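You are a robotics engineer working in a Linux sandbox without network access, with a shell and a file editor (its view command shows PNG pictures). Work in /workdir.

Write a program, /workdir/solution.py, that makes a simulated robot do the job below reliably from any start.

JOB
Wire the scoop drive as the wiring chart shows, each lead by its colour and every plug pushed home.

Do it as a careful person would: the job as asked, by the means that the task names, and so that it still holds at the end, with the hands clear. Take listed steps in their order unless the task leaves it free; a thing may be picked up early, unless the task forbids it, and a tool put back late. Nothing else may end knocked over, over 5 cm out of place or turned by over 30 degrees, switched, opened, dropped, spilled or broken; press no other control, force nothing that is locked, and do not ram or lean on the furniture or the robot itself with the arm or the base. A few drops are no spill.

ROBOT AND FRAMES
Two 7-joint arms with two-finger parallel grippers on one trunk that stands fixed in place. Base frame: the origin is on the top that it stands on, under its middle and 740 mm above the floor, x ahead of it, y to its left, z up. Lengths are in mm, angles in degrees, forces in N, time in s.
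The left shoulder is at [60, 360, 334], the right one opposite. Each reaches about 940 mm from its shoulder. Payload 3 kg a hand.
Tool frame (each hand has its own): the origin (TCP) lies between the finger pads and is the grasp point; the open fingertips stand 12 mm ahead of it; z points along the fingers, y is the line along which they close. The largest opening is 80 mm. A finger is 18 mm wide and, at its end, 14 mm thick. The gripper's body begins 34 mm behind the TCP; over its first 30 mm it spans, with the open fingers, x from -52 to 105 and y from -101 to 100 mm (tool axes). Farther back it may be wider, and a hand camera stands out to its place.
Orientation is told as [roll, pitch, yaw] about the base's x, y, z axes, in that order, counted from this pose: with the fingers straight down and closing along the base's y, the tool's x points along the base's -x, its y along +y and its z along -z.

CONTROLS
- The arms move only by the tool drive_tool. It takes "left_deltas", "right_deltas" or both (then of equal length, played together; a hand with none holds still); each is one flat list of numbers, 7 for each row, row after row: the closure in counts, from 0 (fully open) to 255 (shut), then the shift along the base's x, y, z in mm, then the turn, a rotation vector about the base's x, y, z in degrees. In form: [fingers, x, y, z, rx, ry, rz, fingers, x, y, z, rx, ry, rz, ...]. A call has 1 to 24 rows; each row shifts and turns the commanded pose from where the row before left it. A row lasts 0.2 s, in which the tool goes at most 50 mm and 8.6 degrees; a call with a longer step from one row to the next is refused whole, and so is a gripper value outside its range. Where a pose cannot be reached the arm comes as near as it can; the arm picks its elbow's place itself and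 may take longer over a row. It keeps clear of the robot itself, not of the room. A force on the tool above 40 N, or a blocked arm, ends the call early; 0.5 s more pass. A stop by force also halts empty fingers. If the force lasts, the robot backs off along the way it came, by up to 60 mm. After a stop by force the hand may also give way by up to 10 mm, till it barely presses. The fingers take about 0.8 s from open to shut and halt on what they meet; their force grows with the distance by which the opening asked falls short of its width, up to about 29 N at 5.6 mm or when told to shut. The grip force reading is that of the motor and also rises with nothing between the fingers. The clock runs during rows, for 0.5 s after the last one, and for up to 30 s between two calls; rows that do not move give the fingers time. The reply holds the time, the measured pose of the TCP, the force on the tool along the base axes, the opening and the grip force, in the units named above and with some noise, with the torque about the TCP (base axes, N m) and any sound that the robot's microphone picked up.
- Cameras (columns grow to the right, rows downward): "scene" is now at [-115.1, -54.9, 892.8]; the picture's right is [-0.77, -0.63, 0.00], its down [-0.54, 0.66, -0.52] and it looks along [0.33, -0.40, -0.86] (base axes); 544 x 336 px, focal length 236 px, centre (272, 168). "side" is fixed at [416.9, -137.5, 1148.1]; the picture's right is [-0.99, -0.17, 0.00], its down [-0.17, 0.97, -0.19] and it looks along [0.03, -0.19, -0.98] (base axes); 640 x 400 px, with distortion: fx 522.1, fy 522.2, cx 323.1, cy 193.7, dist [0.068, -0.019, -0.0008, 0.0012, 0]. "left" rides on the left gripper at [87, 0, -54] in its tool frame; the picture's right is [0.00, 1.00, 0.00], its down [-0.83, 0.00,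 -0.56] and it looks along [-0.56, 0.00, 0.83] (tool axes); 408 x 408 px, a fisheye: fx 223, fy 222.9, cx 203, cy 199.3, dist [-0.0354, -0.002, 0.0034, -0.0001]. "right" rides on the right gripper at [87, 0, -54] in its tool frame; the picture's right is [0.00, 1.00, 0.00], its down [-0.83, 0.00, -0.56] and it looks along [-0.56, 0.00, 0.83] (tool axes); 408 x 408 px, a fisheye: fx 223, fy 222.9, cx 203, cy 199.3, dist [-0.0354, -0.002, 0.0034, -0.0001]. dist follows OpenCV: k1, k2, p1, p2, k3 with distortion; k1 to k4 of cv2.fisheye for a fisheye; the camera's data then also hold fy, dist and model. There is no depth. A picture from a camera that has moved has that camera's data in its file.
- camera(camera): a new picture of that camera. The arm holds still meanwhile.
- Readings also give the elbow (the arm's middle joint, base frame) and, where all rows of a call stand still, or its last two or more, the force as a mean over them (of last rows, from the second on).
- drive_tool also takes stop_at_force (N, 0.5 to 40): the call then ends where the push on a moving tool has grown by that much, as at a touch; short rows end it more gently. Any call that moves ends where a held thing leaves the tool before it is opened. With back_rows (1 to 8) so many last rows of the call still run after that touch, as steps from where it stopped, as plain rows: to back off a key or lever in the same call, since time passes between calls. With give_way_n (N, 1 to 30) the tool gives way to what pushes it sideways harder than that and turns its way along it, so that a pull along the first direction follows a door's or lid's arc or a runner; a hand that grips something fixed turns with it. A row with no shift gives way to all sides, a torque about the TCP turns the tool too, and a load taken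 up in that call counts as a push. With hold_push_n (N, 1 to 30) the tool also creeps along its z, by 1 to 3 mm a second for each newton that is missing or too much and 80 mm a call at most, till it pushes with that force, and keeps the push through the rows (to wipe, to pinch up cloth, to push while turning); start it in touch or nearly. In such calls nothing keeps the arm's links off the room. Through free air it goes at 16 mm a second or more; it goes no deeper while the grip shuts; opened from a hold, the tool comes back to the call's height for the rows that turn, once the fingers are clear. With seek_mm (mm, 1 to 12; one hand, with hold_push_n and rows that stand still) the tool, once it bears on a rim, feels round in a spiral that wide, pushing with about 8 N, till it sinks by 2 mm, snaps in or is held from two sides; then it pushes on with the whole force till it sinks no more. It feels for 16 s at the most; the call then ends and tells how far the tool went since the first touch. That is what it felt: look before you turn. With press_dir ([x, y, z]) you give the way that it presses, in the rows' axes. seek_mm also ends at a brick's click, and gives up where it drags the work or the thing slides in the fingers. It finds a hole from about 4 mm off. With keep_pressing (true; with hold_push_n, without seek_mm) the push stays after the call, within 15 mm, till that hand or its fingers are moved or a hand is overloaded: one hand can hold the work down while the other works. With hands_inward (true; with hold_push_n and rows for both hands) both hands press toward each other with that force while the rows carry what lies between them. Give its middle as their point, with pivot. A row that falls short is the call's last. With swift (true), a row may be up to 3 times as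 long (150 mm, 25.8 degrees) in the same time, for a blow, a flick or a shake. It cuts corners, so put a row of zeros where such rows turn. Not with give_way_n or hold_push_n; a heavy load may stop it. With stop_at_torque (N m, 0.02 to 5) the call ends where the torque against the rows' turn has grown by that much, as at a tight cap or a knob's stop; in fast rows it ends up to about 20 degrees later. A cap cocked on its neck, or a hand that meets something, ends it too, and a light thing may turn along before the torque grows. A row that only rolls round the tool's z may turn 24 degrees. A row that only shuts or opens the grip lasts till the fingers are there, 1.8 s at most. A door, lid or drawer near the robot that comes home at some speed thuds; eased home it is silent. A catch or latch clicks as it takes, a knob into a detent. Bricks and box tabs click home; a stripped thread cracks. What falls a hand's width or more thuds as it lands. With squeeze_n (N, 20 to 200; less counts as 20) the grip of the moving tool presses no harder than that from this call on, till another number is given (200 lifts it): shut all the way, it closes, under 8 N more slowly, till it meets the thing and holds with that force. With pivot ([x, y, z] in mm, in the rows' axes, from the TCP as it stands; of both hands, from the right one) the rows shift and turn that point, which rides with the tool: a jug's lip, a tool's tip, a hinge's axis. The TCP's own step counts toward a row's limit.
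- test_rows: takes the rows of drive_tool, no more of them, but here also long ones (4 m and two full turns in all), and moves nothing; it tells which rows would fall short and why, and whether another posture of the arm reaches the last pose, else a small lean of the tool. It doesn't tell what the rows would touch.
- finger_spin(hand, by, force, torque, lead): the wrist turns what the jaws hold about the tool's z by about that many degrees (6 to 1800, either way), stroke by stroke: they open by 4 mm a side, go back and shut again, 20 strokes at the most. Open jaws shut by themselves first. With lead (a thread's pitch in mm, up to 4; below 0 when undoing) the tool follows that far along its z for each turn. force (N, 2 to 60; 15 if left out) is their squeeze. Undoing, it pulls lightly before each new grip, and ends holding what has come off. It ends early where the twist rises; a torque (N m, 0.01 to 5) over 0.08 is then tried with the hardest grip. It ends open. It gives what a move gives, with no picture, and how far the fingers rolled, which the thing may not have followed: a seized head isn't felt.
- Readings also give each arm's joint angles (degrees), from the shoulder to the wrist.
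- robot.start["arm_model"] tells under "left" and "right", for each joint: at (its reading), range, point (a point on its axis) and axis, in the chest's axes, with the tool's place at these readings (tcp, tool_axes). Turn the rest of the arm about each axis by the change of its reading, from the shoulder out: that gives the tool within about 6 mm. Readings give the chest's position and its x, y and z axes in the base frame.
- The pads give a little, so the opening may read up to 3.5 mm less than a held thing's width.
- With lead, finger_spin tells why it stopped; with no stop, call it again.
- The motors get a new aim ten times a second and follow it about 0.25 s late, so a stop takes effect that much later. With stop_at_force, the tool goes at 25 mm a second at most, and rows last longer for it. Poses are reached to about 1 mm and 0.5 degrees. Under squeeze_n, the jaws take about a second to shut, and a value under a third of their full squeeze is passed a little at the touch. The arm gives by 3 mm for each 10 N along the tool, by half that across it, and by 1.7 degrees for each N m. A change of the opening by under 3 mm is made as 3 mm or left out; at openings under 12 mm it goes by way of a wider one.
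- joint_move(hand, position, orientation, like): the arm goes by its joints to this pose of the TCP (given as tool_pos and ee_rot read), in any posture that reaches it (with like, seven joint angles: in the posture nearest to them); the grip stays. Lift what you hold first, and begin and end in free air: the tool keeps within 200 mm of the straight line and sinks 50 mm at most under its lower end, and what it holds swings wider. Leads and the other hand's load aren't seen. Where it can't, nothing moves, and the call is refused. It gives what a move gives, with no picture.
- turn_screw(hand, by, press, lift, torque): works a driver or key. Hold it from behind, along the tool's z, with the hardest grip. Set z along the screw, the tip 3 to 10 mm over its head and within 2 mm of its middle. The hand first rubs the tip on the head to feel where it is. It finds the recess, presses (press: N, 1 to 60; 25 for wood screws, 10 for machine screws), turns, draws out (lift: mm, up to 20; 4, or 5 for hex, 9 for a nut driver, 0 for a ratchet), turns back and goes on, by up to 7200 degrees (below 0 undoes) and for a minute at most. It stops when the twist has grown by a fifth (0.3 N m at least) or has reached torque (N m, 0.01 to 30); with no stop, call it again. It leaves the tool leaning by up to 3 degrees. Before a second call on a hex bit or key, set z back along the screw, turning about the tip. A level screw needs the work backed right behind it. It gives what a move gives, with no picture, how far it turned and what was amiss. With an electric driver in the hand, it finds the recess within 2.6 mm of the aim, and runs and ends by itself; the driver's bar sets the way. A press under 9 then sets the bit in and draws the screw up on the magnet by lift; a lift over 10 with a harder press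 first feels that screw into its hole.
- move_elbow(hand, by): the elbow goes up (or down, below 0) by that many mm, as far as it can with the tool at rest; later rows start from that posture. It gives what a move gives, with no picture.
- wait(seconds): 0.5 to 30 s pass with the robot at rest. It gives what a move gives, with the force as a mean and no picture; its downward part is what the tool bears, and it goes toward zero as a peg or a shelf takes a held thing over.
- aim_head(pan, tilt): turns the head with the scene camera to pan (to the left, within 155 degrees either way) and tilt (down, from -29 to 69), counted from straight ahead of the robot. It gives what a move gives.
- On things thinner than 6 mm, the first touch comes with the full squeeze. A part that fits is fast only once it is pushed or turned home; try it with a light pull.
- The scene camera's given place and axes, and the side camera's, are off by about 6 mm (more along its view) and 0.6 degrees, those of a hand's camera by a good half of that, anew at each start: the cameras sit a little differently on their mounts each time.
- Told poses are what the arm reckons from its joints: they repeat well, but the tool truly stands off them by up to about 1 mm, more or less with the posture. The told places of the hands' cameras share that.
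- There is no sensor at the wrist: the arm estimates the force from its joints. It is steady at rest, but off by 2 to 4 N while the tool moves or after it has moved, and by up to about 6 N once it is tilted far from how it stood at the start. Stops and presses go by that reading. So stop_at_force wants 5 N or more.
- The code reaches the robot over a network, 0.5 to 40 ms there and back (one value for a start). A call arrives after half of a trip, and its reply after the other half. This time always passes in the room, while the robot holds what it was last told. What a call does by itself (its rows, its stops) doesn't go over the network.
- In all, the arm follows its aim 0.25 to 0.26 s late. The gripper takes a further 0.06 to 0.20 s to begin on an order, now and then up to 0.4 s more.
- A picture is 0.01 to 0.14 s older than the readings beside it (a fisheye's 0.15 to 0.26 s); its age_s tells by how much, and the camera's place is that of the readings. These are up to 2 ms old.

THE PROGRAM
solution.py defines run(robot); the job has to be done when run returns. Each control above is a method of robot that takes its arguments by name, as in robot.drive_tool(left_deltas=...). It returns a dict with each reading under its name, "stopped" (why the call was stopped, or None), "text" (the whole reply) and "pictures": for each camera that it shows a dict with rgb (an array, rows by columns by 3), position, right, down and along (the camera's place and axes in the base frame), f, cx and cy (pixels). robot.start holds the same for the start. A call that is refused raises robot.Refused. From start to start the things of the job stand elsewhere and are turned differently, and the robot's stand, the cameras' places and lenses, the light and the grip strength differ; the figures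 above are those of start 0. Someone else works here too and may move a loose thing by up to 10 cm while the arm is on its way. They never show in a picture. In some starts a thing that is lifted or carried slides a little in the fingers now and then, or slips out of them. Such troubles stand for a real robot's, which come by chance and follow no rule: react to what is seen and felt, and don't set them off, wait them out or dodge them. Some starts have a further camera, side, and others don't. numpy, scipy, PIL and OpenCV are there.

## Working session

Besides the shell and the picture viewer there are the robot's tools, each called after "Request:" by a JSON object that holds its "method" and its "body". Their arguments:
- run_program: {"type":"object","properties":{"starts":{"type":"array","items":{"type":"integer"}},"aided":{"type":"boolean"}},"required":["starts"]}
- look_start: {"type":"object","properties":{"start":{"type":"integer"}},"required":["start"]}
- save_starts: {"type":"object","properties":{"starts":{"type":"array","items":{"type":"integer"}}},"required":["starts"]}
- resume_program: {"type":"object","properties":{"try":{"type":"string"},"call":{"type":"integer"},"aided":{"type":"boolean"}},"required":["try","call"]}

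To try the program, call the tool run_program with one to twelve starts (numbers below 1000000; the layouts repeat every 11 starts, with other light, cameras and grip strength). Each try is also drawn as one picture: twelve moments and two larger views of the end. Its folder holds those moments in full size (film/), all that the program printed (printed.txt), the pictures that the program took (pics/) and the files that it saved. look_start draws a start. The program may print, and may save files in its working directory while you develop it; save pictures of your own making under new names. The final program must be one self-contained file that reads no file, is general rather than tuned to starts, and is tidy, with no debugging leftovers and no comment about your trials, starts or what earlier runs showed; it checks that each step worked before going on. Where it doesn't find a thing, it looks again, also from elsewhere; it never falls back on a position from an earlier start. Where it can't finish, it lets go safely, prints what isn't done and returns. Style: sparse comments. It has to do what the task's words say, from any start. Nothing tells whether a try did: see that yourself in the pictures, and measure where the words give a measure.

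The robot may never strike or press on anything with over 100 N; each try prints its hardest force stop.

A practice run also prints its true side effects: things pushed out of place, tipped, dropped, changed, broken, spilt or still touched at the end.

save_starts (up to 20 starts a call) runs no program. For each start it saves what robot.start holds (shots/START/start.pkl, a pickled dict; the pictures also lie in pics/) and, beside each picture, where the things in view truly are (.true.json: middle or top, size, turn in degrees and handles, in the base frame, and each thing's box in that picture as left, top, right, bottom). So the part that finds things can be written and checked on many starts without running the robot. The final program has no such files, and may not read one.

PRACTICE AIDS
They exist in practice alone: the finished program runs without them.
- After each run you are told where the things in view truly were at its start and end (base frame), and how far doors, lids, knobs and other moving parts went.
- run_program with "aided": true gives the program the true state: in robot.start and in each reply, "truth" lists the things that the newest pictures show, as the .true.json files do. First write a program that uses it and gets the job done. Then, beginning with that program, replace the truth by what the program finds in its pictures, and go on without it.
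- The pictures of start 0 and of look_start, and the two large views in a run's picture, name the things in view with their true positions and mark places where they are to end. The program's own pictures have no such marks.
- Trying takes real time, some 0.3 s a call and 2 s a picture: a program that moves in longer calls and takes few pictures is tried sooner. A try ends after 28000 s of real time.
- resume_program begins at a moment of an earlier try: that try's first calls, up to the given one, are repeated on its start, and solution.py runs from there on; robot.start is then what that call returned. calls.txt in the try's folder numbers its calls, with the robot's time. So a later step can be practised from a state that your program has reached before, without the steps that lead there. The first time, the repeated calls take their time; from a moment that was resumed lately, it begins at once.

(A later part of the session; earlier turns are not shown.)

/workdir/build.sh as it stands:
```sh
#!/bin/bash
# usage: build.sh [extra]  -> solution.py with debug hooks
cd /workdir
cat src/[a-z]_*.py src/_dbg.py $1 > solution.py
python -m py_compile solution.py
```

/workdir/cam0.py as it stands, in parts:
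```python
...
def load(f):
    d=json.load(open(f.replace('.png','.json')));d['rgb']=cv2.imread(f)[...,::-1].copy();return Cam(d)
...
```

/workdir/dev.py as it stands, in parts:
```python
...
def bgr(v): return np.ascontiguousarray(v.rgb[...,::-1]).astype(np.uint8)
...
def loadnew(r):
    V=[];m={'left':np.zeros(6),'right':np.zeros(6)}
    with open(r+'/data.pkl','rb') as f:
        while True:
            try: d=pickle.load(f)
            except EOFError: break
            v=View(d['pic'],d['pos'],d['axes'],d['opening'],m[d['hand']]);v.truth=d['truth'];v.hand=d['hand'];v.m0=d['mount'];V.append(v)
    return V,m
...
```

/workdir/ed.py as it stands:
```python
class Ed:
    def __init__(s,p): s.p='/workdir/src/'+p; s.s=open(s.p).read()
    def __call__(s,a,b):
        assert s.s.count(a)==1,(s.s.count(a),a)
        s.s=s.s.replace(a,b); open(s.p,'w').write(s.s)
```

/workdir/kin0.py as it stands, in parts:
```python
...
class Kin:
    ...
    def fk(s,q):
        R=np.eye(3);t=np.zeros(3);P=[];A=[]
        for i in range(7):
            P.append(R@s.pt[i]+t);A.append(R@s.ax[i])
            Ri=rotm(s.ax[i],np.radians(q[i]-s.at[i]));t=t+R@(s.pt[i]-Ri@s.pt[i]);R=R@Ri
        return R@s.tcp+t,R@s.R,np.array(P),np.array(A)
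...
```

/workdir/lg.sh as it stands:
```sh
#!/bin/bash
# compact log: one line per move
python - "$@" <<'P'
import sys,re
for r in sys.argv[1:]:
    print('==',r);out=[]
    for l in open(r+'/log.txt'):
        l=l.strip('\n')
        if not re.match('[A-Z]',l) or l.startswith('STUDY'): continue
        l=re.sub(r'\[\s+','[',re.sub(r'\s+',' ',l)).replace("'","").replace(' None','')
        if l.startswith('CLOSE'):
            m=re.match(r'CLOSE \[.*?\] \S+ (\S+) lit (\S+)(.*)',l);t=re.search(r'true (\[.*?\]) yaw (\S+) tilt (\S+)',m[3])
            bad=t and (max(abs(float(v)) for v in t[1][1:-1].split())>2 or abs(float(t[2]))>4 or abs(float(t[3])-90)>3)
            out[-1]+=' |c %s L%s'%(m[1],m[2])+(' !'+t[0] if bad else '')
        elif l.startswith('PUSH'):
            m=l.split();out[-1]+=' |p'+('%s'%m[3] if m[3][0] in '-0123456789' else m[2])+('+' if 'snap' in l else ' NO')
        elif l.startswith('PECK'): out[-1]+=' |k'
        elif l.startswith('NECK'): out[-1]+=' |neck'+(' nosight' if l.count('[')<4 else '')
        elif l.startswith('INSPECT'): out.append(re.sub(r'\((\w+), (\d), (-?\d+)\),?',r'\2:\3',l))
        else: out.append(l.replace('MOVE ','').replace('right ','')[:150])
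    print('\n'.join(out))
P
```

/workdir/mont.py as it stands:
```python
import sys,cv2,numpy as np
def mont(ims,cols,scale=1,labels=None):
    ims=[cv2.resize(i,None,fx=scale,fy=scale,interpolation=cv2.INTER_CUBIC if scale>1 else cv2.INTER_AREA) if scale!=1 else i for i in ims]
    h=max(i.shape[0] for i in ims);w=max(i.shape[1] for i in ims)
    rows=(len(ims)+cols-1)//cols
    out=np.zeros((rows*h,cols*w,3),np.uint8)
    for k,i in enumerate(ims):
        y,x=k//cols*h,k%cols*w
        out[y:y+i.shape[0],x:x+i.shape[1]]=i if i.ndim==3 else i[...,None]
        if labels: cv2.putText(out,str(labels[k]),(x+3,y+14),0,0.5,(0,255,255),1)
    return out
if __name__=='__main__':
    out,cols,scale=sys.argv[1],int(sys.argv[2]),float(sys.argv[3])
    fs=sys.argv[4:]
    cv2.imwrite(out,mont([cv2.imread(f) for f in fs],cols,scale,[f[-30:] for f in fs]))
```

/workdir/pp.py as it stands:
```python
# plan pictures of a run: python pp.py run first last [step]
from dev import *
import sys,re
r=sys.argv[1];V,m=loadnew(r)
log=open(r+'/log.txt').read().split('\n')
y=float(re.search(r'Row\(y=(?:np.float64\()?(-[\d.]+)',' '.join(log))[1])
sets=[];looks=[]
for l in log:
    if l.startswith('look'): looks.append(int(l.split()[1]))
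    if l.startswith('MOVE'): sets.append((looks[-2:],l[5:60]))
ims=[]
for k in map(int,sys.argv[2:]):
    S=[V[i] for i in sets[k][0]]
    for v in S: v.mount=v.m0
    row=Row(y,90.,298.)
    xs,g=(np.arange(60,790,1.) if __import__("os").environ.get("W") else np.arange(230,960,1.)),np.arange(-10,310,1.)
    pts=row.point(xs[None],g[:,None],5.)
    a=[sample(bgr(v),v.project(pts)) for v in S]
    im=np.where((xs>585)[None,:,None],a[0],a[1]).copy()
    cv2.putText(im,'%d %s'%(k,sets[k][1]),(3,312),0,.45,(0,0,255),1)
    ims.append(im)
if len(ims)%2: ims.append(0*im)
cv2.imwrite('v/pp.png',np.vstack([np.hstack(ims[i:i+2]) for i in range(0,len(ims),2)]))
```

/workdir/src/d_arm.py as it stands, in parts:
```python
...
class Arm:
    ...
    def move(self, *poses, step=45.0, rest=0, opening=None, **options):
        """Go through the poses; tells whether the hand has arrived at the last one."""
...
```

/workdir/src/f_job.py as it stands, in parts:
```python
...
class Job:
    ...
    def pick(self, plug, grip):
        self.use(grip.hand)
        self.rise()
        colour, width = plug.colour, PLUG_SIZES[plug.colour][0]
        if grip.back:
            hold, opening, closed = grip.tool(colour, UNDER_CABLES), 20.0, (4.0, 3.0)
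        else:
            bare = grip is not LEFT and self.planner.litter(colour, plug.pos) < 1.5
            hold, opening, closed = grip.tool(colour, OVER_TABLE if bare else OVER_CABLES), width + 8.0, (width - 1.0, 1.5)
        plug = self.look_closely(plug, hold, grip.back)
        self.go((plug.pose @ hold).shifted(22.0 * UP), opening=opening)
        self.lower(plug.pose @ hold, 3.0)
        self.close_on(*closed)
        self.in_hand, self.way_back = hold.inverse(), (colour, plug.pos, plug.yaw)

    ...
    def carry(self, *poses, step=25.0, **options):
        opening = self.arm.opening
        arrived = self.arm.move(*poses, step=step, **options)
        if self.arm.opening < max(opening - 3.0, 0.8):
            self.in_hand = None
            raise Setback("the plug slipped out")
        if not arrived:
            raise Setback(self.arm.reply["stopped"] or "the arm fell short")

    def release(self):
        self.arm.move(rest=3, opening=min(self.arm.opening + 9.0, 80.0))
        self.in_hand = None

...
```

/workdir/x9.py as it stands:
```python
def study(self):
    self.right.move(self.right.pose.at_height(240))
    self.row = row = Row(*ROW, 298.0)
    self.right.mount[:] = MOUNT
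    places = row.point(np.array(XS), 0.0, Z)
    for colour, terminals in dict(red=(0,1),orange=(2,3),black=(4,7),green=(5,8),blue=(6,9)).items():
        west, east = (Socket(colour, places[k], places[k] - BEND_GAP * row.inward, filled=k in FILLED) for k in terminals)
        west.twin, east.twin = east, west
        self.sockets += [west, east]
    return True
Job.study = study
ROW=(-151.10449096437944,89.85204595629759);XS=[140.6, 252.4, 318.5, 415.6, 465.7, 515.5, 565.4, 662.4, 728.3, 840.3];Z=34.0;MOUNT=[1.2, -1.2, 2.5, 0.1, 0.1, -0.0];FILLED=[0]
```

View /workdir/runs/032_start107/film.png

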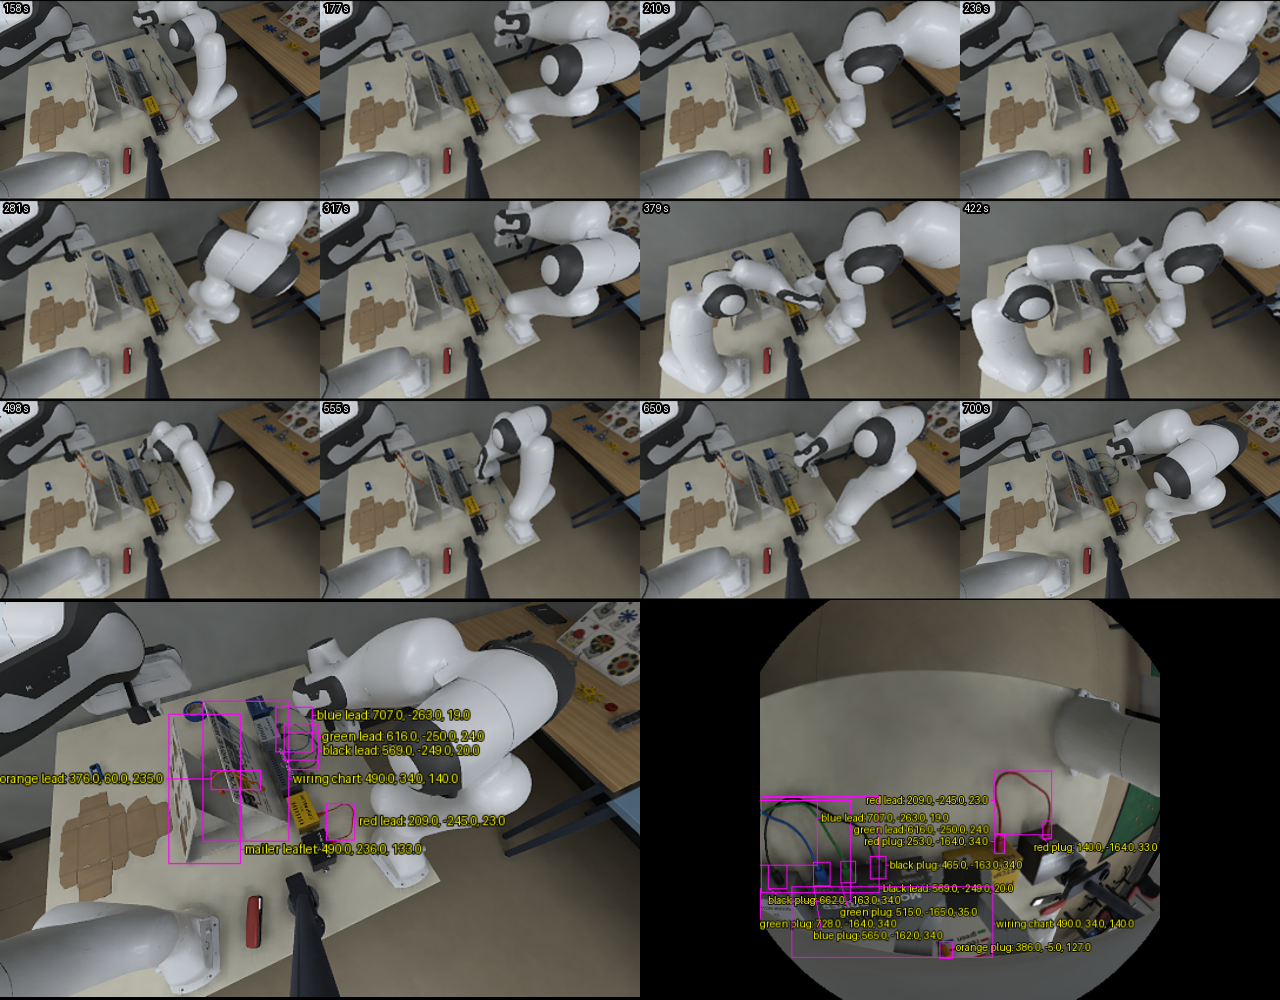

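```bash
cd /workdir && awk '/MOVE relocate orange \(182/{f=1} f{print; n++} n>22{exit}' runs/032_start107/log.txt | cut -c1-200; grep -n "40 N" runs/032_start107/log.txt | head -2 | cut -c1-250; ls runs/032_start107/film; python - <<'E'
from dev import *
V,m=loadnew('runs/032_start107')
L=[v for v in V if v.hand=='left'];print(len(L))
cv2.imwrite('v/a.png',np.hstack([bgr(v) for v in (L[2],L[4],L[-1])]))
E
```

```text
MOVE relocate orange (182,155,-140) leftC s319 via (401,179,-140) v-23 None
right 13 {} [ 449.8 -449.9  331. ] [0.4, -0.3, -0.4] 0.0 [-1.7, 0.7, -1.1] [-14. -26.   1. 145.   1.  60. -13.] None t=414 stops so far: 1, the hardest at 40 N
jump right [ 209.5 -730.   379.8] [-69. -28.   1. 140.   1.  69.  -1.] None t=416 stops so far: 1, the hardest at 40 N
jump right [-170.2 -688.3  399.4] [-122.  -28.   -3.  137.   -2.   71.    1.] None t=419 stops so far: 1, the hardest at 40 N
left 14 {} [ 299.6 -259.9  239.5] [0.1, 10.3, -89.8] 21.1 [0.5, -0.8, -0.2] [ 44.  36.  34.  86. -23.  75.  -8.] None t=422 stops so far: 1, the hardest at 40 N
left 11 {} [ 226.8 -268.   110.4] [0.2, -10.3, -139.9] 31.1 [0.6, -0.6, 0.7] [ 33.  44.  44. 107. -31.  39. -49.] None t=426 stops so far: 1, the hardest at 40 N
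look 18
CLOSE [ 12.9 -14.9   0. ] 6 0.95 lit 0.2 
left 2 {} [ 234.3 -278.6   36. ] [-0.1, -9.8, -134.0] 20.0 [-0.4, 0.3, 2.4] [ 39.  52.  36. 102. -34.  34. -42.] None t=427 stops so far: 1, the hardest at 40 N
left 1 {'stop_at_force': 12} [ 235.  -278.9   16.7] [0.3, -9.7, -134.1] 20.0 [0.8, 3.0, 10.7] [ 41.  54.  34. 100. -35.  32. -42.] None t=428 stops so far: 1, the hardest at 40 N
left 5 {} [ 236.5 -280.5   16.8] [0.2, -10.0, -134.1] 3.3 [3.2, -0.3, 8.8] [ 40.  54.  35. 100. -35.  32. -42.] None t=430 stops so far: 1, the hardest at 40 N
left 14 {} [ 444.9 -291.7   27.1] [0.0, -10.0, -139.9] 3.3 [0.2, 0.3, 1.7] [ 34.  68.  36.  68. -30.  52. -72.] None t=433 stops so far: 1, the hardest at 40 N
left 1 {'stop_at_force': 10} [ 445.5 -292.6   14.4] [-0.1, -10.0, -139.9] 3.3 [-0.2, -0.4, 3.1] [ 35.  70.  35.  66. -30.  52. -72.] None t=434 stops so far: 1, the hardest at 40 N
left 3 {} [ 445.6 -292.4   14.3] [-0.1, -10.0, -139.9] 12.2 [-0.1, -0.6, 3.1] [ 35.  70.  35.  66. -30.  52. -72.] None t=435 stops so far: 1, the hardest at 40 N
left 3 {} [ 445.3 -292.3  110.6] [-0.1, -9.9, -139.9] 12.2 [0.3, -1.6, 0.2] [ 32.  61.  40.  71. -29.  58. -70.] None t=437 stops so far: 1, the hardest at 40 N
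left 23 {} [451.1 148.6 480.3] [-0.4, -0.1, -0.1] 12.2 [-0.8, -1.3, 0.1] [  7. -22.  17. 119.   7.  82.  22.] None t=442 stops so far: 1, the hardest at 40 N
jump right [ 209.9 -730.   379.5] [-69. -28.   1. 140.   0.  68.  -0.] None t=444 stops so far: 1, the hardest at 40 N
jump right [ 449.5 -449.5  329.5] [-38. -28.  24. 145.  12.  62. -23.] None t=446 stops so far: 1, the hardest at 40 N
right 15 {} [ 739.7 -322.5  240. ] [5.4, 10.1, 90.7] 0.0 [0.5, 0.8, -1.4] [-19.  36.  32.  85. -29.  73. -70.] None t=449 stops so far: 1, the hardest at 40 N
look 19
jump right [ 739.4 -322.5  240.2] [  4.  32.   2.  86. -11.  69. -80.] None t=451 stops so far: 1, the hardest at 40 N
right 9 {} [ 429.1 -321.2  239.2] [10.0, 10.0, 91.9] 0.0 [0.2, -1.3, -0.6] [  6. -17.   4. 150.  -9.  58. -77.] None t=453 stops so far: 1, the hardest at 40 N
look 20
101:left 5 {} [ 243.9 -280.3   13.8] [0.1, 10.1, -123.8] 16.3 [0.0, -1.1, -0.2] [ 51.  56.  30.  88. -41.  54. -25.] stopped in row 1 (left hand): the force on the tool passed its limit at 40 N (the readings are from after the stop); the commanded po
103:left 3 {} [ 243.9 -280.3   13.7] [0.1, 10.1, -123.8] 25.2 [0.0, -1.2, -0.3] [ 51.  56.  30.  88. -41.  54. -25.] None t=331 stops so far: 1, the hardest at 40 N
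00_158s.png
01_177s.png
02_210s.png
03_236s.png
04_281s.png
05_317s.png
06_379s.png
07_422s.png
08_498s.png
09_555s.png
10_650s.png
11_700s.png
9
```

View /workdir/v/a.png

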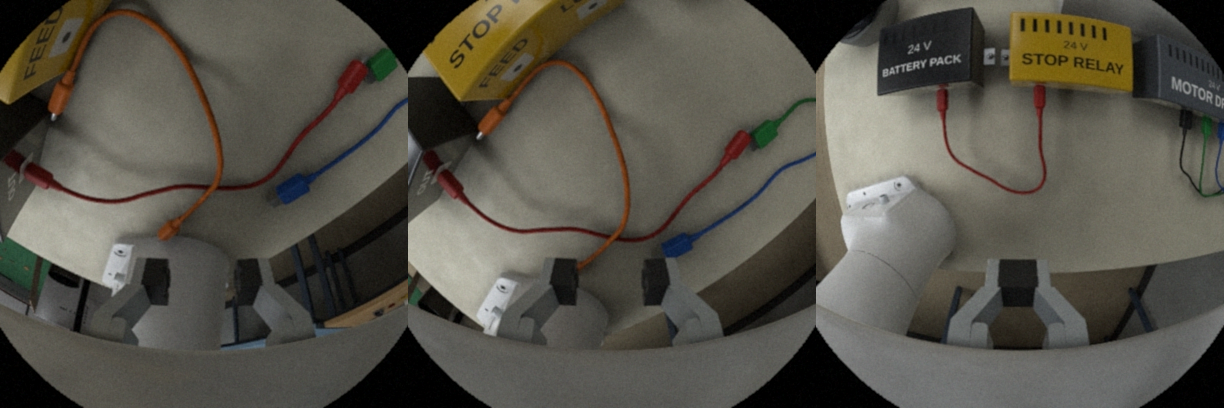

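```bash
cd /workdir && python - <<'E'
from ed import Ed
rep=Ed('f_job.py')
rep('''20.0, (4.0, 3.0)''','''20.0, (3.0, 4.0)''')
rep('''        if self.arm.opening < max(opening - 3.0, 0.8):''','''        if self.arm.opening < opening - 4.5:''')
rep('''        self.arm.move(rest=3, opening=min(self.arm.opening + 9.0, 80.0))
''','''        """Open just enough for a plug, but wide for a cable, which clings to the fingers."""
        opening = self.arm.opening
        self.arm.move(rest=3 if opening > 5.0 else 6, opening=min(opening + 9.0, 80.0) if opening > 5.0 else 50.0)
''')
E
grep -n "opening - 4.5" -B4 -A6 src/f_job.py; ./build.sh x9.py
```

```text
201-
202-    def carry(self, *poses, step=25.0, **options):
203-        opening = self.arm.opening
204-        arrived = self.arm.move(*poses, step=step, **options)
205:        if self.arm.opening < opening - 4.5:
206-            self.in_hand = None
207-            raise Setback("the plug slipped out")
208-        if not arrived:
209-            raise Setback(self.arm.reply["stopped"] or "the arm fell short")
210-
211-    def release(self):
```

Request:
{"method": "resume_program", "body": {"try": "runs/029_start107", "call": 88}}

```text
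start 107: the program ran to its end; ended at 1279 s after 553 calls; force stops 0; side effects: none; picture: runs/033_start107/film.png
truly, at the start (base frame, mm): red lead middle [167.0, -197.0, 3.0]; red plug middle [9.0, -203.0, 7.0], turned 92.0 degrees; red plug middle [324.0, -197.0, 7.0], turned -93.0 degrees; orange lead middle [241.0, -249.0, 4.0]; orange plug middle [106.0, -181.0, 11.0], turned 52.0 degrees; orange plug middle [395.0, -260.0, 7.0], turned -81.0 degrees; black lead middle [702.0, -258.0, 3.0]; black plug middle [519.0, -259.0, 6.0], turned 90.0 degrees; black plug middle [885.0, -258.0, 6.0], turned -90.0 degrees; green lead middle [636.0, -361.0, 3.0]; green plug middle [452.0, -332.0, 6.0], turned 81.0 degrees; green plug middle [821.0, -389.0, 6.0], turned -99.0 degrees; blue lead middle [473.0, -371.0, 3.0]; blue plug middle [245.0, -355.0, 7.0], turned 86.0 degrees; blue plug middle [701.0, -387.0, 7.0], turned -94.0 degrees; wiring chart middle [490.0, 34.0, 140.0], turned 0.0 degrees
truly, at the end (base frame, mm): red lead middle [206.0, -247.0, 24.0]; red plug middle [140.0, -164.0, 33.0], turned 0.0 degrees; red plug middle [252.0, -164.0, 34.0], turned 0.0 degrees; orange lead middle [308.0, -320.0, 23.0]; orange plug middle [318.0, -164.0, 35.0], turned 83.0 degrees; orange plug middle [292.0, -473.0, -8.0], turned 52.0 degrees; black lead middle [569.0, -249.0, 17.0]; black plug middle [465.0, -163.0, 34.0], turned 0.0 degrees; black plug middle [662.0, -163.0, 34.0], turned 0.0 degrees; green lead middle [616.0, -249.0, 21.0]; green plug middle [515.0, -164.0, 34.0], turned 0.0 degrees; green plug middle [728.0, -164.0, 34.0], turned 0.0 degrees; blue lead middle [707.0, -263.0, 17.0]; blue plug middle [565.0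, -162.0, 34.0], turned 0.0 degrees; blue plug middle [840.0, -162.0, 34.0], turned 0.0 degrees; wiring chart middle [472.0, 43.0, 141.0], turned 9.0 degrees
Not done: plugs that are not home: orange
```

```bash
cd /workdir && ./lg.sh runs/033_start107 | head -70; W=1 python pp.py runs/033_start107 0 1 2 3 4 5 6 7
```

```text
== runs/033_start107
relocate orange (176,158,-140) leftC s319 via (390,167,-140) v19 |c 0.92 L0.7
relocate red (350,155,16) rightR s252 via (336,180,349) v-2 |c 0.60 L10.1
insert red (341,183,1) leftR s252 via (341,183,1) v31 |c 0.68 L8.1 |p0.6+
insert black (522,109,179) s466 via (383,240,179) v22 -> (719,137,11) |c 0.82 L1.9 |p-0.0+
insert black (740,140,18) s662 via (740,140,18) v29 |c 0.91 L1.8 |p1.2+
insert green (753,225,-11) s728 via (732,132,5) v26 -> (445,160,172) |c 0.73 L3.4 |p-0.2+
insert green (439,177,-178) s515 via (439,177,182) v29 |c 0.73 L1.6 |p-0.7+
insert blue (699,237,0) s840 via (768,180,3) v29 -> (476,187,170) |c 0.77 L1.5 |p1.2+
relocate blue (498,264,-159) rightR s565 via (468,168,165) v3 |c 0.64 L5.0
SETBACK something is in the fingers way [499.6 -414.6 32. ] 24.1 [-28. 27. 29. 143. 77. -6. -102.]
relocate blue (498,263,-160) rightRC s565 via (468,168,165) v-24 |c 0.96 L4.5
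insert blue (474,179,179) s565 via (474,179,179) v46 |c 0.72 L4.3 |p-0.9+
rake orange (376,33,-161) s319 via (375,120,0) v-7
relocate orange (502,243,-101) s416 via (780,192,-10) v4 |c 0.69 L0.3
relocate orange (515,207,-114) rightR s319 via (492,192,180) v-3 |c 0.65 L0.6
relocate orange (788,209,-2) s416 via (864,180,3) v8 |c 0.72 L1.3
relocate orange (598,209,-117) rightR s319 via (576,192,182) v-3 |c 0.66 L1.2
relocate orange (580,197,-147) rightR s319 via (552,192,180) v-3 |c 0.70 L1.2
rake orange (556,193,-154) s319 via (556,168,0) v11
insert orange (558,167,-154) s319 via (420,156,173) v108 -> (541,162,-1) |c 0.68 L2.4 |p0.7+
relocate orange (295,329,-90) leftC s416 via (360,187,-90) v-110 |c 0.90 L0.0
SETBACK stopped in row 2 (left hand): the arm was blocked (forearm on something outside); the commanded pose is now the measured one [295.1 -422.3 85.
relocate orange (291,257,-90) leftC s416 via (396,175,-90) v-134
SETBACK stopped in row 5 (left hand): the arm was blocked (forearm on something outside); the commanded pose is now the measured one [296.9 -333.1 139
relocate orange (295,220,90) leftC s416 via (324,65,-270) v-135 |c 0.91 L0.0
SETBACK stopped in row 2 (left hand): the arm was blocked (forearm on something outside); the commanded pose is now the measured one [296.5 -422.3 123
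relocate orange (297,328,-90) leftC s416 via (360,187,-90) v-151 |c 0.86 L0.0
SETBACK stopped in row 2 (left hand): the arm was blocked (forearm on something outside); the commanded pose is now the measured one [297.5 -419.6 78.
relocate orange (295,220,90) leftC s416 via (324,65,-270) v-175 |c 0.89 L0.0
SETBACK stopped in row 2 (left hand): the arm was blocked (forearm on something outside); the commanded pose is now the measured one [296. -421.4 124.
relocate orange (291,257,-90) leftC s416 via (396,175,-90) v-174
SETBACK stopped in row 5 (left hand): the arm was blocked (forearm on something outside); the commanded pose is now the measured one [296.3 -341. 134.
relocate orange (289,148,90) leftC s416 via (324,65,-270) v-178
SETBACK stopped in row 24 (left hand): the arm was blocked (forearm on something outside); the commanded pose is now the measured one [294.8 -340. 137
relocate orange (297,328,-90) leftC s416 via (360,187,-90) v-191 |c 0.87 L0.0
SETBACK stopped in row 2 (left hand): the arm was blocked (forearm on something outside); the commanded pose is now the measured one [299.8 -416.9 72.
relocate orange (291,257,-90) leftC s416 via (396,175,-90) v-214
SETBACK stopped in row 5 (left hand): the arm was blocked (forearm on something outside); the commanded pose is now the measured one [295.9 -331. 142.
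relocate orange (297,218,90) leftC s416 via (324,65,-270) v-215 |c 0.91 L0.0
SETBACK stopped in row 2 (left hand): the arm was blocked (forearm on something outside); the commanded pose is now the measured one [298.8 -418. 113.
relocate orange (289,148,90) leftC s416 via (324,65,-270) v-216
SETBACK stopped in row 24 (left hand): the arm was blocked (forearm on something outside); the commanded pose is now the measured one [292. -349.9 125
relocate orange (291,148,90) leftC s416 via (324,65,-270) v-258
SETBACK stopped in row 24 (left hand): the arm was blocked (forearm on something outside); the commanded pose is now the measured one [294.1 -343.7 13
INSPECT False [1:1 1:0 1:4 0:-100 1:1 1:0 1:1 1:0 1:0 1:0]
INSPECT False [1:1 1:0 1:1 0:-100 1:0 1:0 1:0 1:-1 1:0 1:0]
END [orange] t=1279 hardest press of base, trunk or arm so far: 44 N | stops so far: 12Traceback (most recent call last):
  File "/workdir/pp.py", line 6, in <module>
    y=float(re.search(r'Row\(y=(?:np.float64\()?(-[\d.]+)',' '.join(log))[1])
            ~~~~~~~~~~~~~~~~~~~~~~~~~~~~~~~~~~~~~~~~~~~~~~~~~~~~~~~~~~~~~^^^
TypeError: 'NoneType' object is not subscriptable
```

View /workdir/v/pp.png

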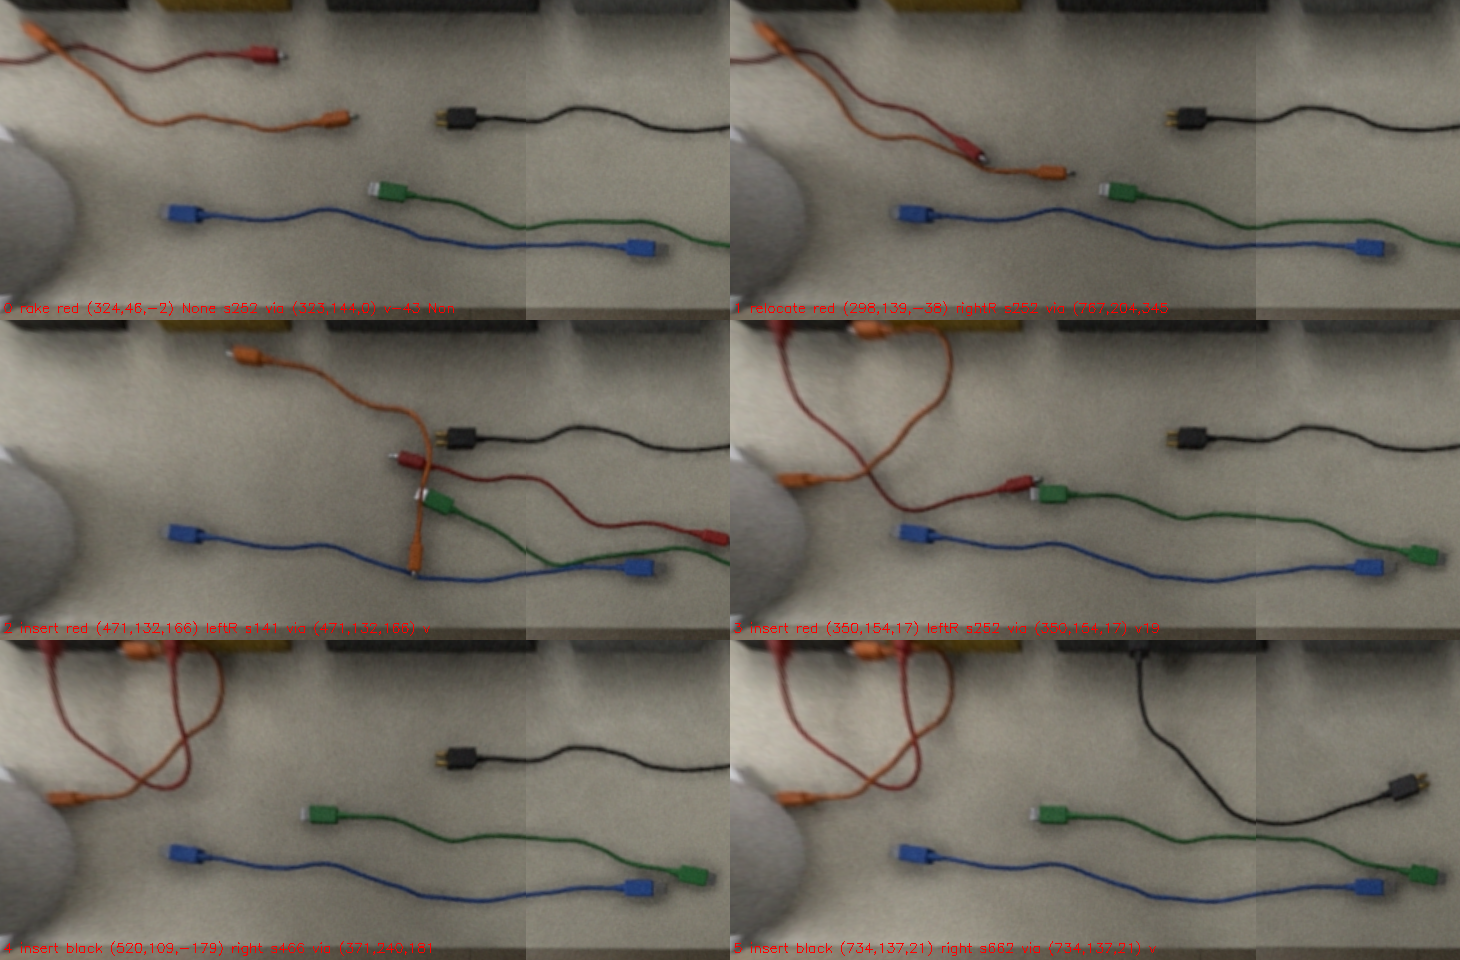

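```bash
cd /workdir && grep -B3 "SETBACK stopped" runs/033_start107/log.txt | grep "^left" | cut -c1-150 | head -16; grep -l "blocked" runs/0[12]*/log.txt; cat kin0.py | head -40; cat shots/0/pics/*scene.true.json | python -c "
import json,sys
for t in json.load(sys.stdin):
    print(t if 'chart' in t['name'] else t['name'])" 2>/dev/null | head -40
```

```text
left 2 {} [ 295.1 -422.3   85.3] [0.1, -10.0, -93.2] 20.0 [2.9, -0.8, -0.6] [ 54.  71.  36.  53. -37.  56.  -8.] stopped in row 2 (left hand): the arm
left 14 {} [ 299.5 -261.   239.7] [0.0, 10.2, -90.2] 29.2 [1.1, 0.6, 0.3] [ 54.  33.  20.  86. -14.  73. -13.] None t=776 stops so far: 1
left 6 {} [ 296.9 -333.1  139.9] [-0.5, 10.6, -89.8] 32.2 [2.2, -0.4, 1.6] [ 38.  77.  72.  60. -68.  93.   4.] stopped in row 5 (left hand): the arm 
left 2 {} [ 296.5 -422.3  123.4] [-0.3, 10.7, 89.0] 20.0 [1.3, 0.8, 0.0] [  48.   72.   50.   55.  -50.   61. -182.] stopped in row 2 (left hand): the
left 2 {} [ 297.5 -419.6   78.6] [0.2, -10.3, -94.2] 20.0 [1.1, -0.6, 0.4] [ 54.  71.  34.  54. -34.  54. -10.] stopped in row 2 (left hand): the arm 
left 2 {} [ 296.  -421.4  124.1] [-0.3, 10.3, 89.2] 20.0 [0.1, -1.8, -0.4] [  48.   72.   50.   54.  -50.   62. -182.] stopped in row 2 (left hand): t
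left 14 {} [ 298.9 -260.2  240.1] [-0.1, 10.1, -90.3] 20.0 [0.0, 0.5, 0.2] [ 54.  32.  20.  86. -14.  73. -13.] None t=939 hardest press of base, trun
left 6 {} [ 296.3 -341.   134.6] [-0.1, 9.9, -89.5] 31.1 [2.0, -1.4, -0.3] [ 41.  74.  65.  58. -62.  89.   3.] stopped in row 5 (left hand): the arm 
left 14 {} [ 298.5 -260.6  240.4] [-0.2, 10.1, -90.1] 31.1 [-0.5, -0.6, 0.7] [ 54.  32.  20.  86. -14.  73. -13.] None t=977 hardest press of base, tr
left 24 {} [ 294.8 -340.   137.4] [-0.2, -7.9, 105.2] 31.1 [1.2, -1.3, -0.4] [  37.   78.   74.   61.  -69.   90. -160.] stopped in row 24 (left hand)
left 2 {} [ 299.8 -416.9   72.3] [0.2, -10.2, -94.4] 20.0 [0.8, -0.9, -0.2] [ 54.  71.  34.  55. -35.  53. -10.] stopped in row 2 (left hand): the arm
left 14 {} [ 298.5 -259.7  239.5] [0.2, 10.1, -89.7] 29.2 [1.3, -1.2, -0.1] [ 54.  32.  20.  87. -14.  73. -12.] None t=1058 hardest press of base, tr
left 6 {} [ 295.9 -331.   142.5] [-0.2, 10.2, -89.8] 32.2 [0.3, -0.7, -0.9] [ 37.  77.  74.  61. -69.  93.   5.] stopped in row 5 (left hand): the arm
left 2 {} [ 298.8 -418.   113.7] [-0.3, 10.5, 88.8] 20.0 [0.0, -1.9, 1.2] [  47.   72.   50.   56.  -51.   60. -182.] stopped in row 2 (left hand): th
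left 14 {} [ 300.4 -260.2  240.6] [-0.1, 10.2, -90.1] 20.0 [0.7, -0.4, -0.5] [ 42.  36.  36.  85. -24.  76.  -8.] None t=1137 hardest press of base, t
left 24 {} [ 292.  -349.9  125.9] [0.0, -8.3, 102.5] 31.1 [0.6, -0.6, 0.7] [  40.   79.   72.   56.  -69.   90. -164.] stopped in row 24 (left hand): 
import numpy as np,pickle
from scipy.spatial.transform import Rotation as Rot
from scipy.optimize import least_squares
def rotm(a,t):
    K=np.array([[0,-a[2],a[1]],[a[2],0,-a[0]],[-a[1],a[0],0]]);return np.eye(3)+np.sin(t)*K+(1-np.cos(t))*K@K
class Kin:
    def __init__(s,st,h):
        m=st['arm_model'][h];c=np.array(st['chest position'])
        s.at=np.array(m['at']);s.rng=np.array(m['range']);s.pt=np.array(m['point'])+c;s.ax=np.array(m['axis']);s.ax/=np.linalg.norm(s.ax,axis=1)[:,None]
        s.tcp=np.array(m['tcp'])+c;s.R=Rot.from_matrix(np.array(m['tool_axes']).T).as_matrix()
    def fk(s,q):
        R=np.eye(3);t=np.zeros(3);P=[];A=[]
        for i in range(7):
            P.append(R@s.pt[i]+t);A.append(R@s.ax[i])
            Ri=rotm(s.ax[i],np.radians(q[i]-s.at[i]));t=t+R@(s.pt[i]-Ri@s.pt[i]);R=R@Ri
        return R@s.tcp+t,R@s.R,np.array(P),np.array(A)
    def ik(s,p,R,q0,margin=3):
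        lo,hi=s.rng[:,0]+margin,s.rng[:,1]-margin
        def f(q):
            a,B,_,_=s.fk(q);return np.r_[a-p,200*Rot.from_matrix(B@R.T).as_rotvec()]
        def J(q):
            a,B,P,A=s.fk(q);return np.r_[np.cross(A,a-P).T,200*A.T]*np.pi/180
        r=least_squares(f,np.clip(q0,lo+.01,hi-.01),J,bounds=(lo,hi),max_nfev=60)
        return r.x,np.linalg.norm(r.fun)
```

View /workdir/runs/033_start107/film.png

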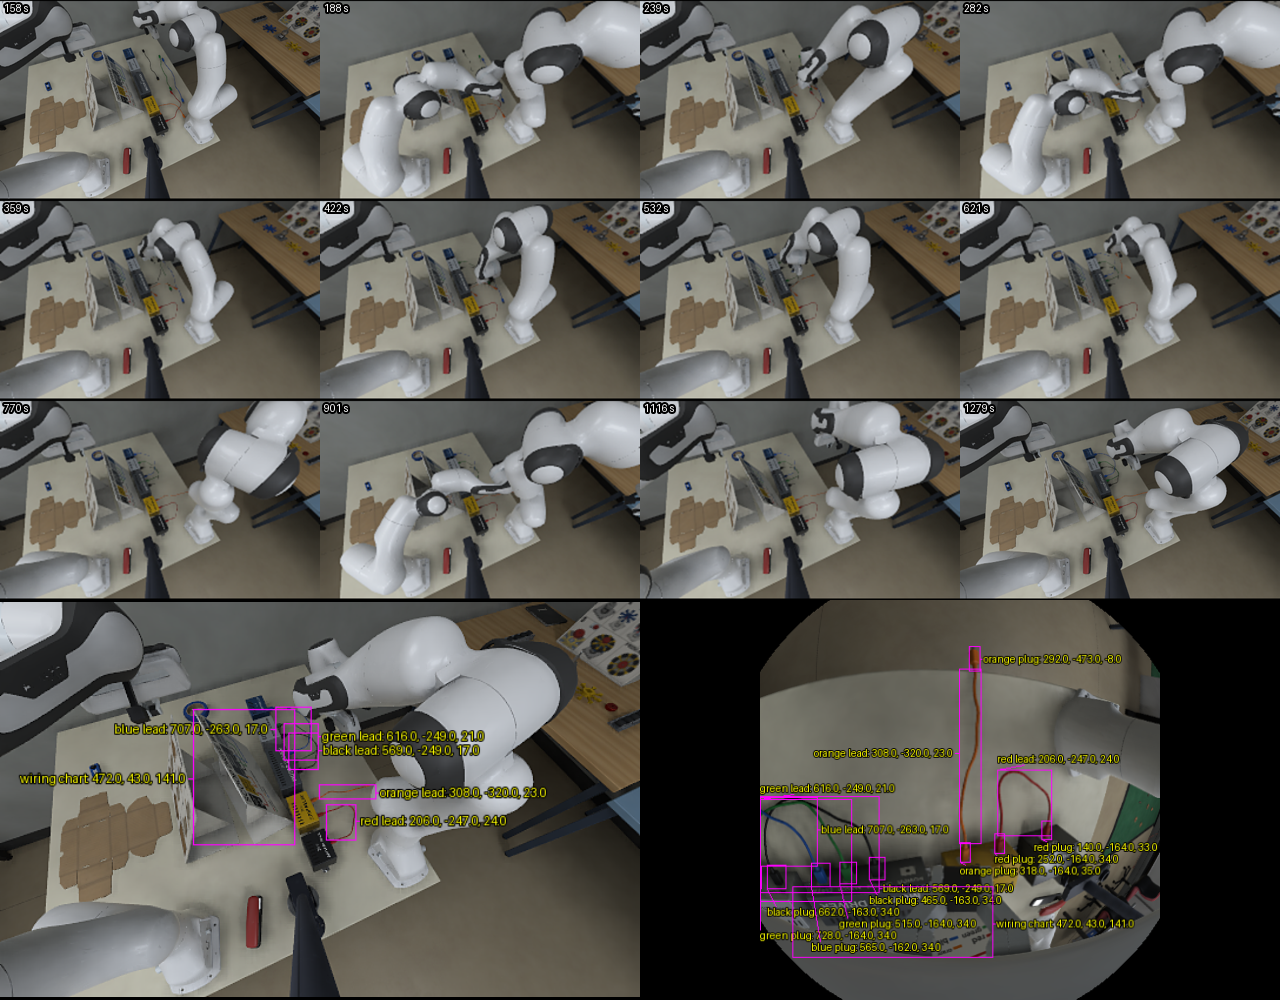

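```bash
cd /workdir && cat > el.py <<'E'
import glob,re,sys,pickle,json,numpy as np
from kin0 import Kin
np.set_printoptions(precision=0,suppress=True,linewidth=200)
st=pickle.load(open('shots/0/start.pkl','rb'));K=Kin(st,'left')
for f in glob.glob('shots/0/**/*scene*.true.json',recursive=True):
    T=json.load(open(f));T=T if isinstance(T,list) else T['things']
    print([t for t in T if 'chart' in t['name']])
for r in sys.argv[1:]:
    o=[]
    for l in open(r+'/log.txt'):
        if not l.startswith('left '): continue
        a=re.findall(r'\[([-\d., ]+)\]',l[l.index('}'):]);q=np.array(a[3].split(),float)
        p,R,P,A=K.fk(q);e,w=P[3],P[5]
        pts=np.vstack([np.linspace(P[1],e,20),np.linspace(e,w,20)])
        top=np.array([[x,70-50*(int(r.split('start')[1])%11==2),275] for x in np.arange(300,680,10.)])
        d=np.linalg.norm(pts[:,None]-top,axis=2).min()
        o.append((d,p,e,q,'blocked' in l))
    o.sort(key=lambda x:x[0])
    for x in o[:1]+[x for x in o if x[4]]: print(r[5:],'%.0f'%x[0],*x[1:])
E
python el.py runs/033* runs/02[5-9]*
```

```text
[{'name': 'wiring chart', 'centre': [496.0, 33.0, 140.0], 'size': [420.0, 165.0, 279.0], 'yaw': 0.0, 'tilt': 0, 'foot_top_z': [0.0, 279.0], 'box': [68, 162, 195, 268]}]
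033_start107 76 [ 430. -283.   14.] [288. 137. 403.] [ 37.  65.  30.  73. -23.  48. -74.] False
033_start107 102 [ 301. -347.  123.] [251.  97. 369.] [  40.   79.   72.   56.  -69.   90. -164.] True
033_start107 105 [ 293. -340.  135.] [263. 108. 378.] [  37.   78.   74.   61.  -69.   90. -160.] True
033_start107 109 [ 298. -328.  132.] [259. 105. 380.] [ 38.  77.  72.  60. -68.  93.   4.] True
033_start107 111 [ 296. -330.  142.] [263. 108. 383.] [ 37.  77.  74.  61. -69.  93.   5.] True
033_start107 113 [ 294. -344.  132.] [251.  99. 382.] [  40.   76.   69.   58.  -65.   89. -168.] True
033_start107 119 [ 298. -338.  129.] [248.  98. 388.] [ 41.  74.  65.  58. -62.  89.   3.] True
033_start107 119 [ 301. -418.  115.] [230.  85. 381.] [  47.   72.   50.   56.  -51.   60. -182.] True
033_start107 122 [ 301. -415.   68.] [212.  73. 372.] [ 54.  71.  34.  55. -35.  53. -10.] True
033_start107 122 [ 305. -415.   73.] [212.  73. 372.] [ 54.  71.  34.  54. -34.  54. -10.] True
033_start107 123 [ 292. -421.  119.] [225.  82. 381.] [  48.   72.   50.   55.  -50.   61. -182.] True
033_start107 123 [ 300. -419.  122.] [225.  82. 381.] [  48.   72.   50.   54.  -50.   62. -182.] True
033_start107 126 [ 301. -419.   84.] [209.  72. 374.] [ 54.  71.  36.  53. -37.  56.  -8.] True
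025_start0 107 [ 407. -303.   16.] [224.  84. 393.] [58. 65.  5. 62.  2. 58. 54.] False
025_start2 63 [ 368. -349.   19.] [241.  89. 355.] [ 47.  75.  40.  56. -54.  64. -78.] False
025_start6 100 [ 379. -317.   16.] [252. 106. 407.] [  46.   64.   28.   73.  -43.   49. -101.] False
025_start7 108 [ 352. -352.   17.] [228.  84. 384.] [  52.   68.   27.   64.  -41.   53. -102.] False
026_start10 118 [ 336. -351.   20.] [223.  84. 395.] [ 53.  66.  26.  67. -40.  52. -99.] False
026_start18 165 [ 327. -270.   65.] [207. 105. 476.] [ 56.  50.  15.  83. -17.  59. -13.] False
026_start3 113 [ 334. -346.   15.] [230.  88. 396.] [ 51.  66.  28.  69. -42.  51. -97.] False
026_start4 107 [ 334. -374.   12.] [218.  75. 363.] [  54.   72.   29.   58.  -42.   54. -113.] False
026_start8 110 [ 418. -287.   21.] [231.  92. 410.] [56. 62.  6. 67.  0. 56. 47.] False
027_start12 119 [ 355. -372.   28.] [194.  63. 353.] [65. 72.  3. 48.  6. 60. 81.] False
027_start14 115 [ 362. -290.   14.] [243. 109. 437.] [ 48.  58.  23.  82. -38.  46. -85.] False
027_start18 78 [ 469. -275.   18.] [251.  97. 371.] [52. 69.  8. 54. -4. 64. 31.] False
027_start4 108 [ 338. -374.   17.] [218.  76. 368.] [  54.   71.   28.   59.  -41.   53. -115.] False
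028_start18 113 [ 365. -313.   19.] [240. 100. 416.] [ 49.  62.  25.  74. -39.  51. -82.] False
028_start4 100 [ 351. -365.   13.] [227.  81. 369.] [  52.   71.   29.   60.  -42.   53. -116.] False
029_start100 142 [ 341. -305.   21.] [199.  83. 437.] [62. 57.  5. 77.  4. 49. 65.] False
029_start101 68 [ 342. -354.   16.] [239.  88. 357.] [ 47.  75.  42.  58. -55.  64. -74.] False
029_start102 111 [ 364. -256.   10.] [247. 122. 458.] [ 46.  54.  22.  90. -39.  43. -80.] False
029_start103 109 [ 382. -280.   19.] [253. 120. 443.] [ 45.  57.  24.  84. -40.  44. -90.] False
029_start104 114 [ 350. -345.   27.] [234.  92. 402.] [ 50.  65.  28.  69. -42.  51. -96.] False
029_start105 126 [ 343. -278.   17.] [232. 109. 452.] [ 50.  55.  21.  86. -35.  46. -67.] False
029_start106 95 [ 361. -313.   14.] [259. 110. 401.] [ 43.  66.  35.  73. -50.  55. -75.] False
029_start107 66 [ 474. -279.   13.] [250.  95. 354.] [53. 72.  6. 49. -1. 66. 41.] False
029_start108 113 [ 334. -356.   12.] [223.  82. 384.] [  53.   68.   27.   65.  -41.   52. -104.] False
029_start109 114 [ 383. -307.   10.] [218.  81. 399.] [59. 64.  6. 65.  1. 56. 58.] False
029_start110 96 [ 424. -295.   11.] [233.  88. 388.] [56. 66.  6. 61.  1. 58. 58.] False
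```

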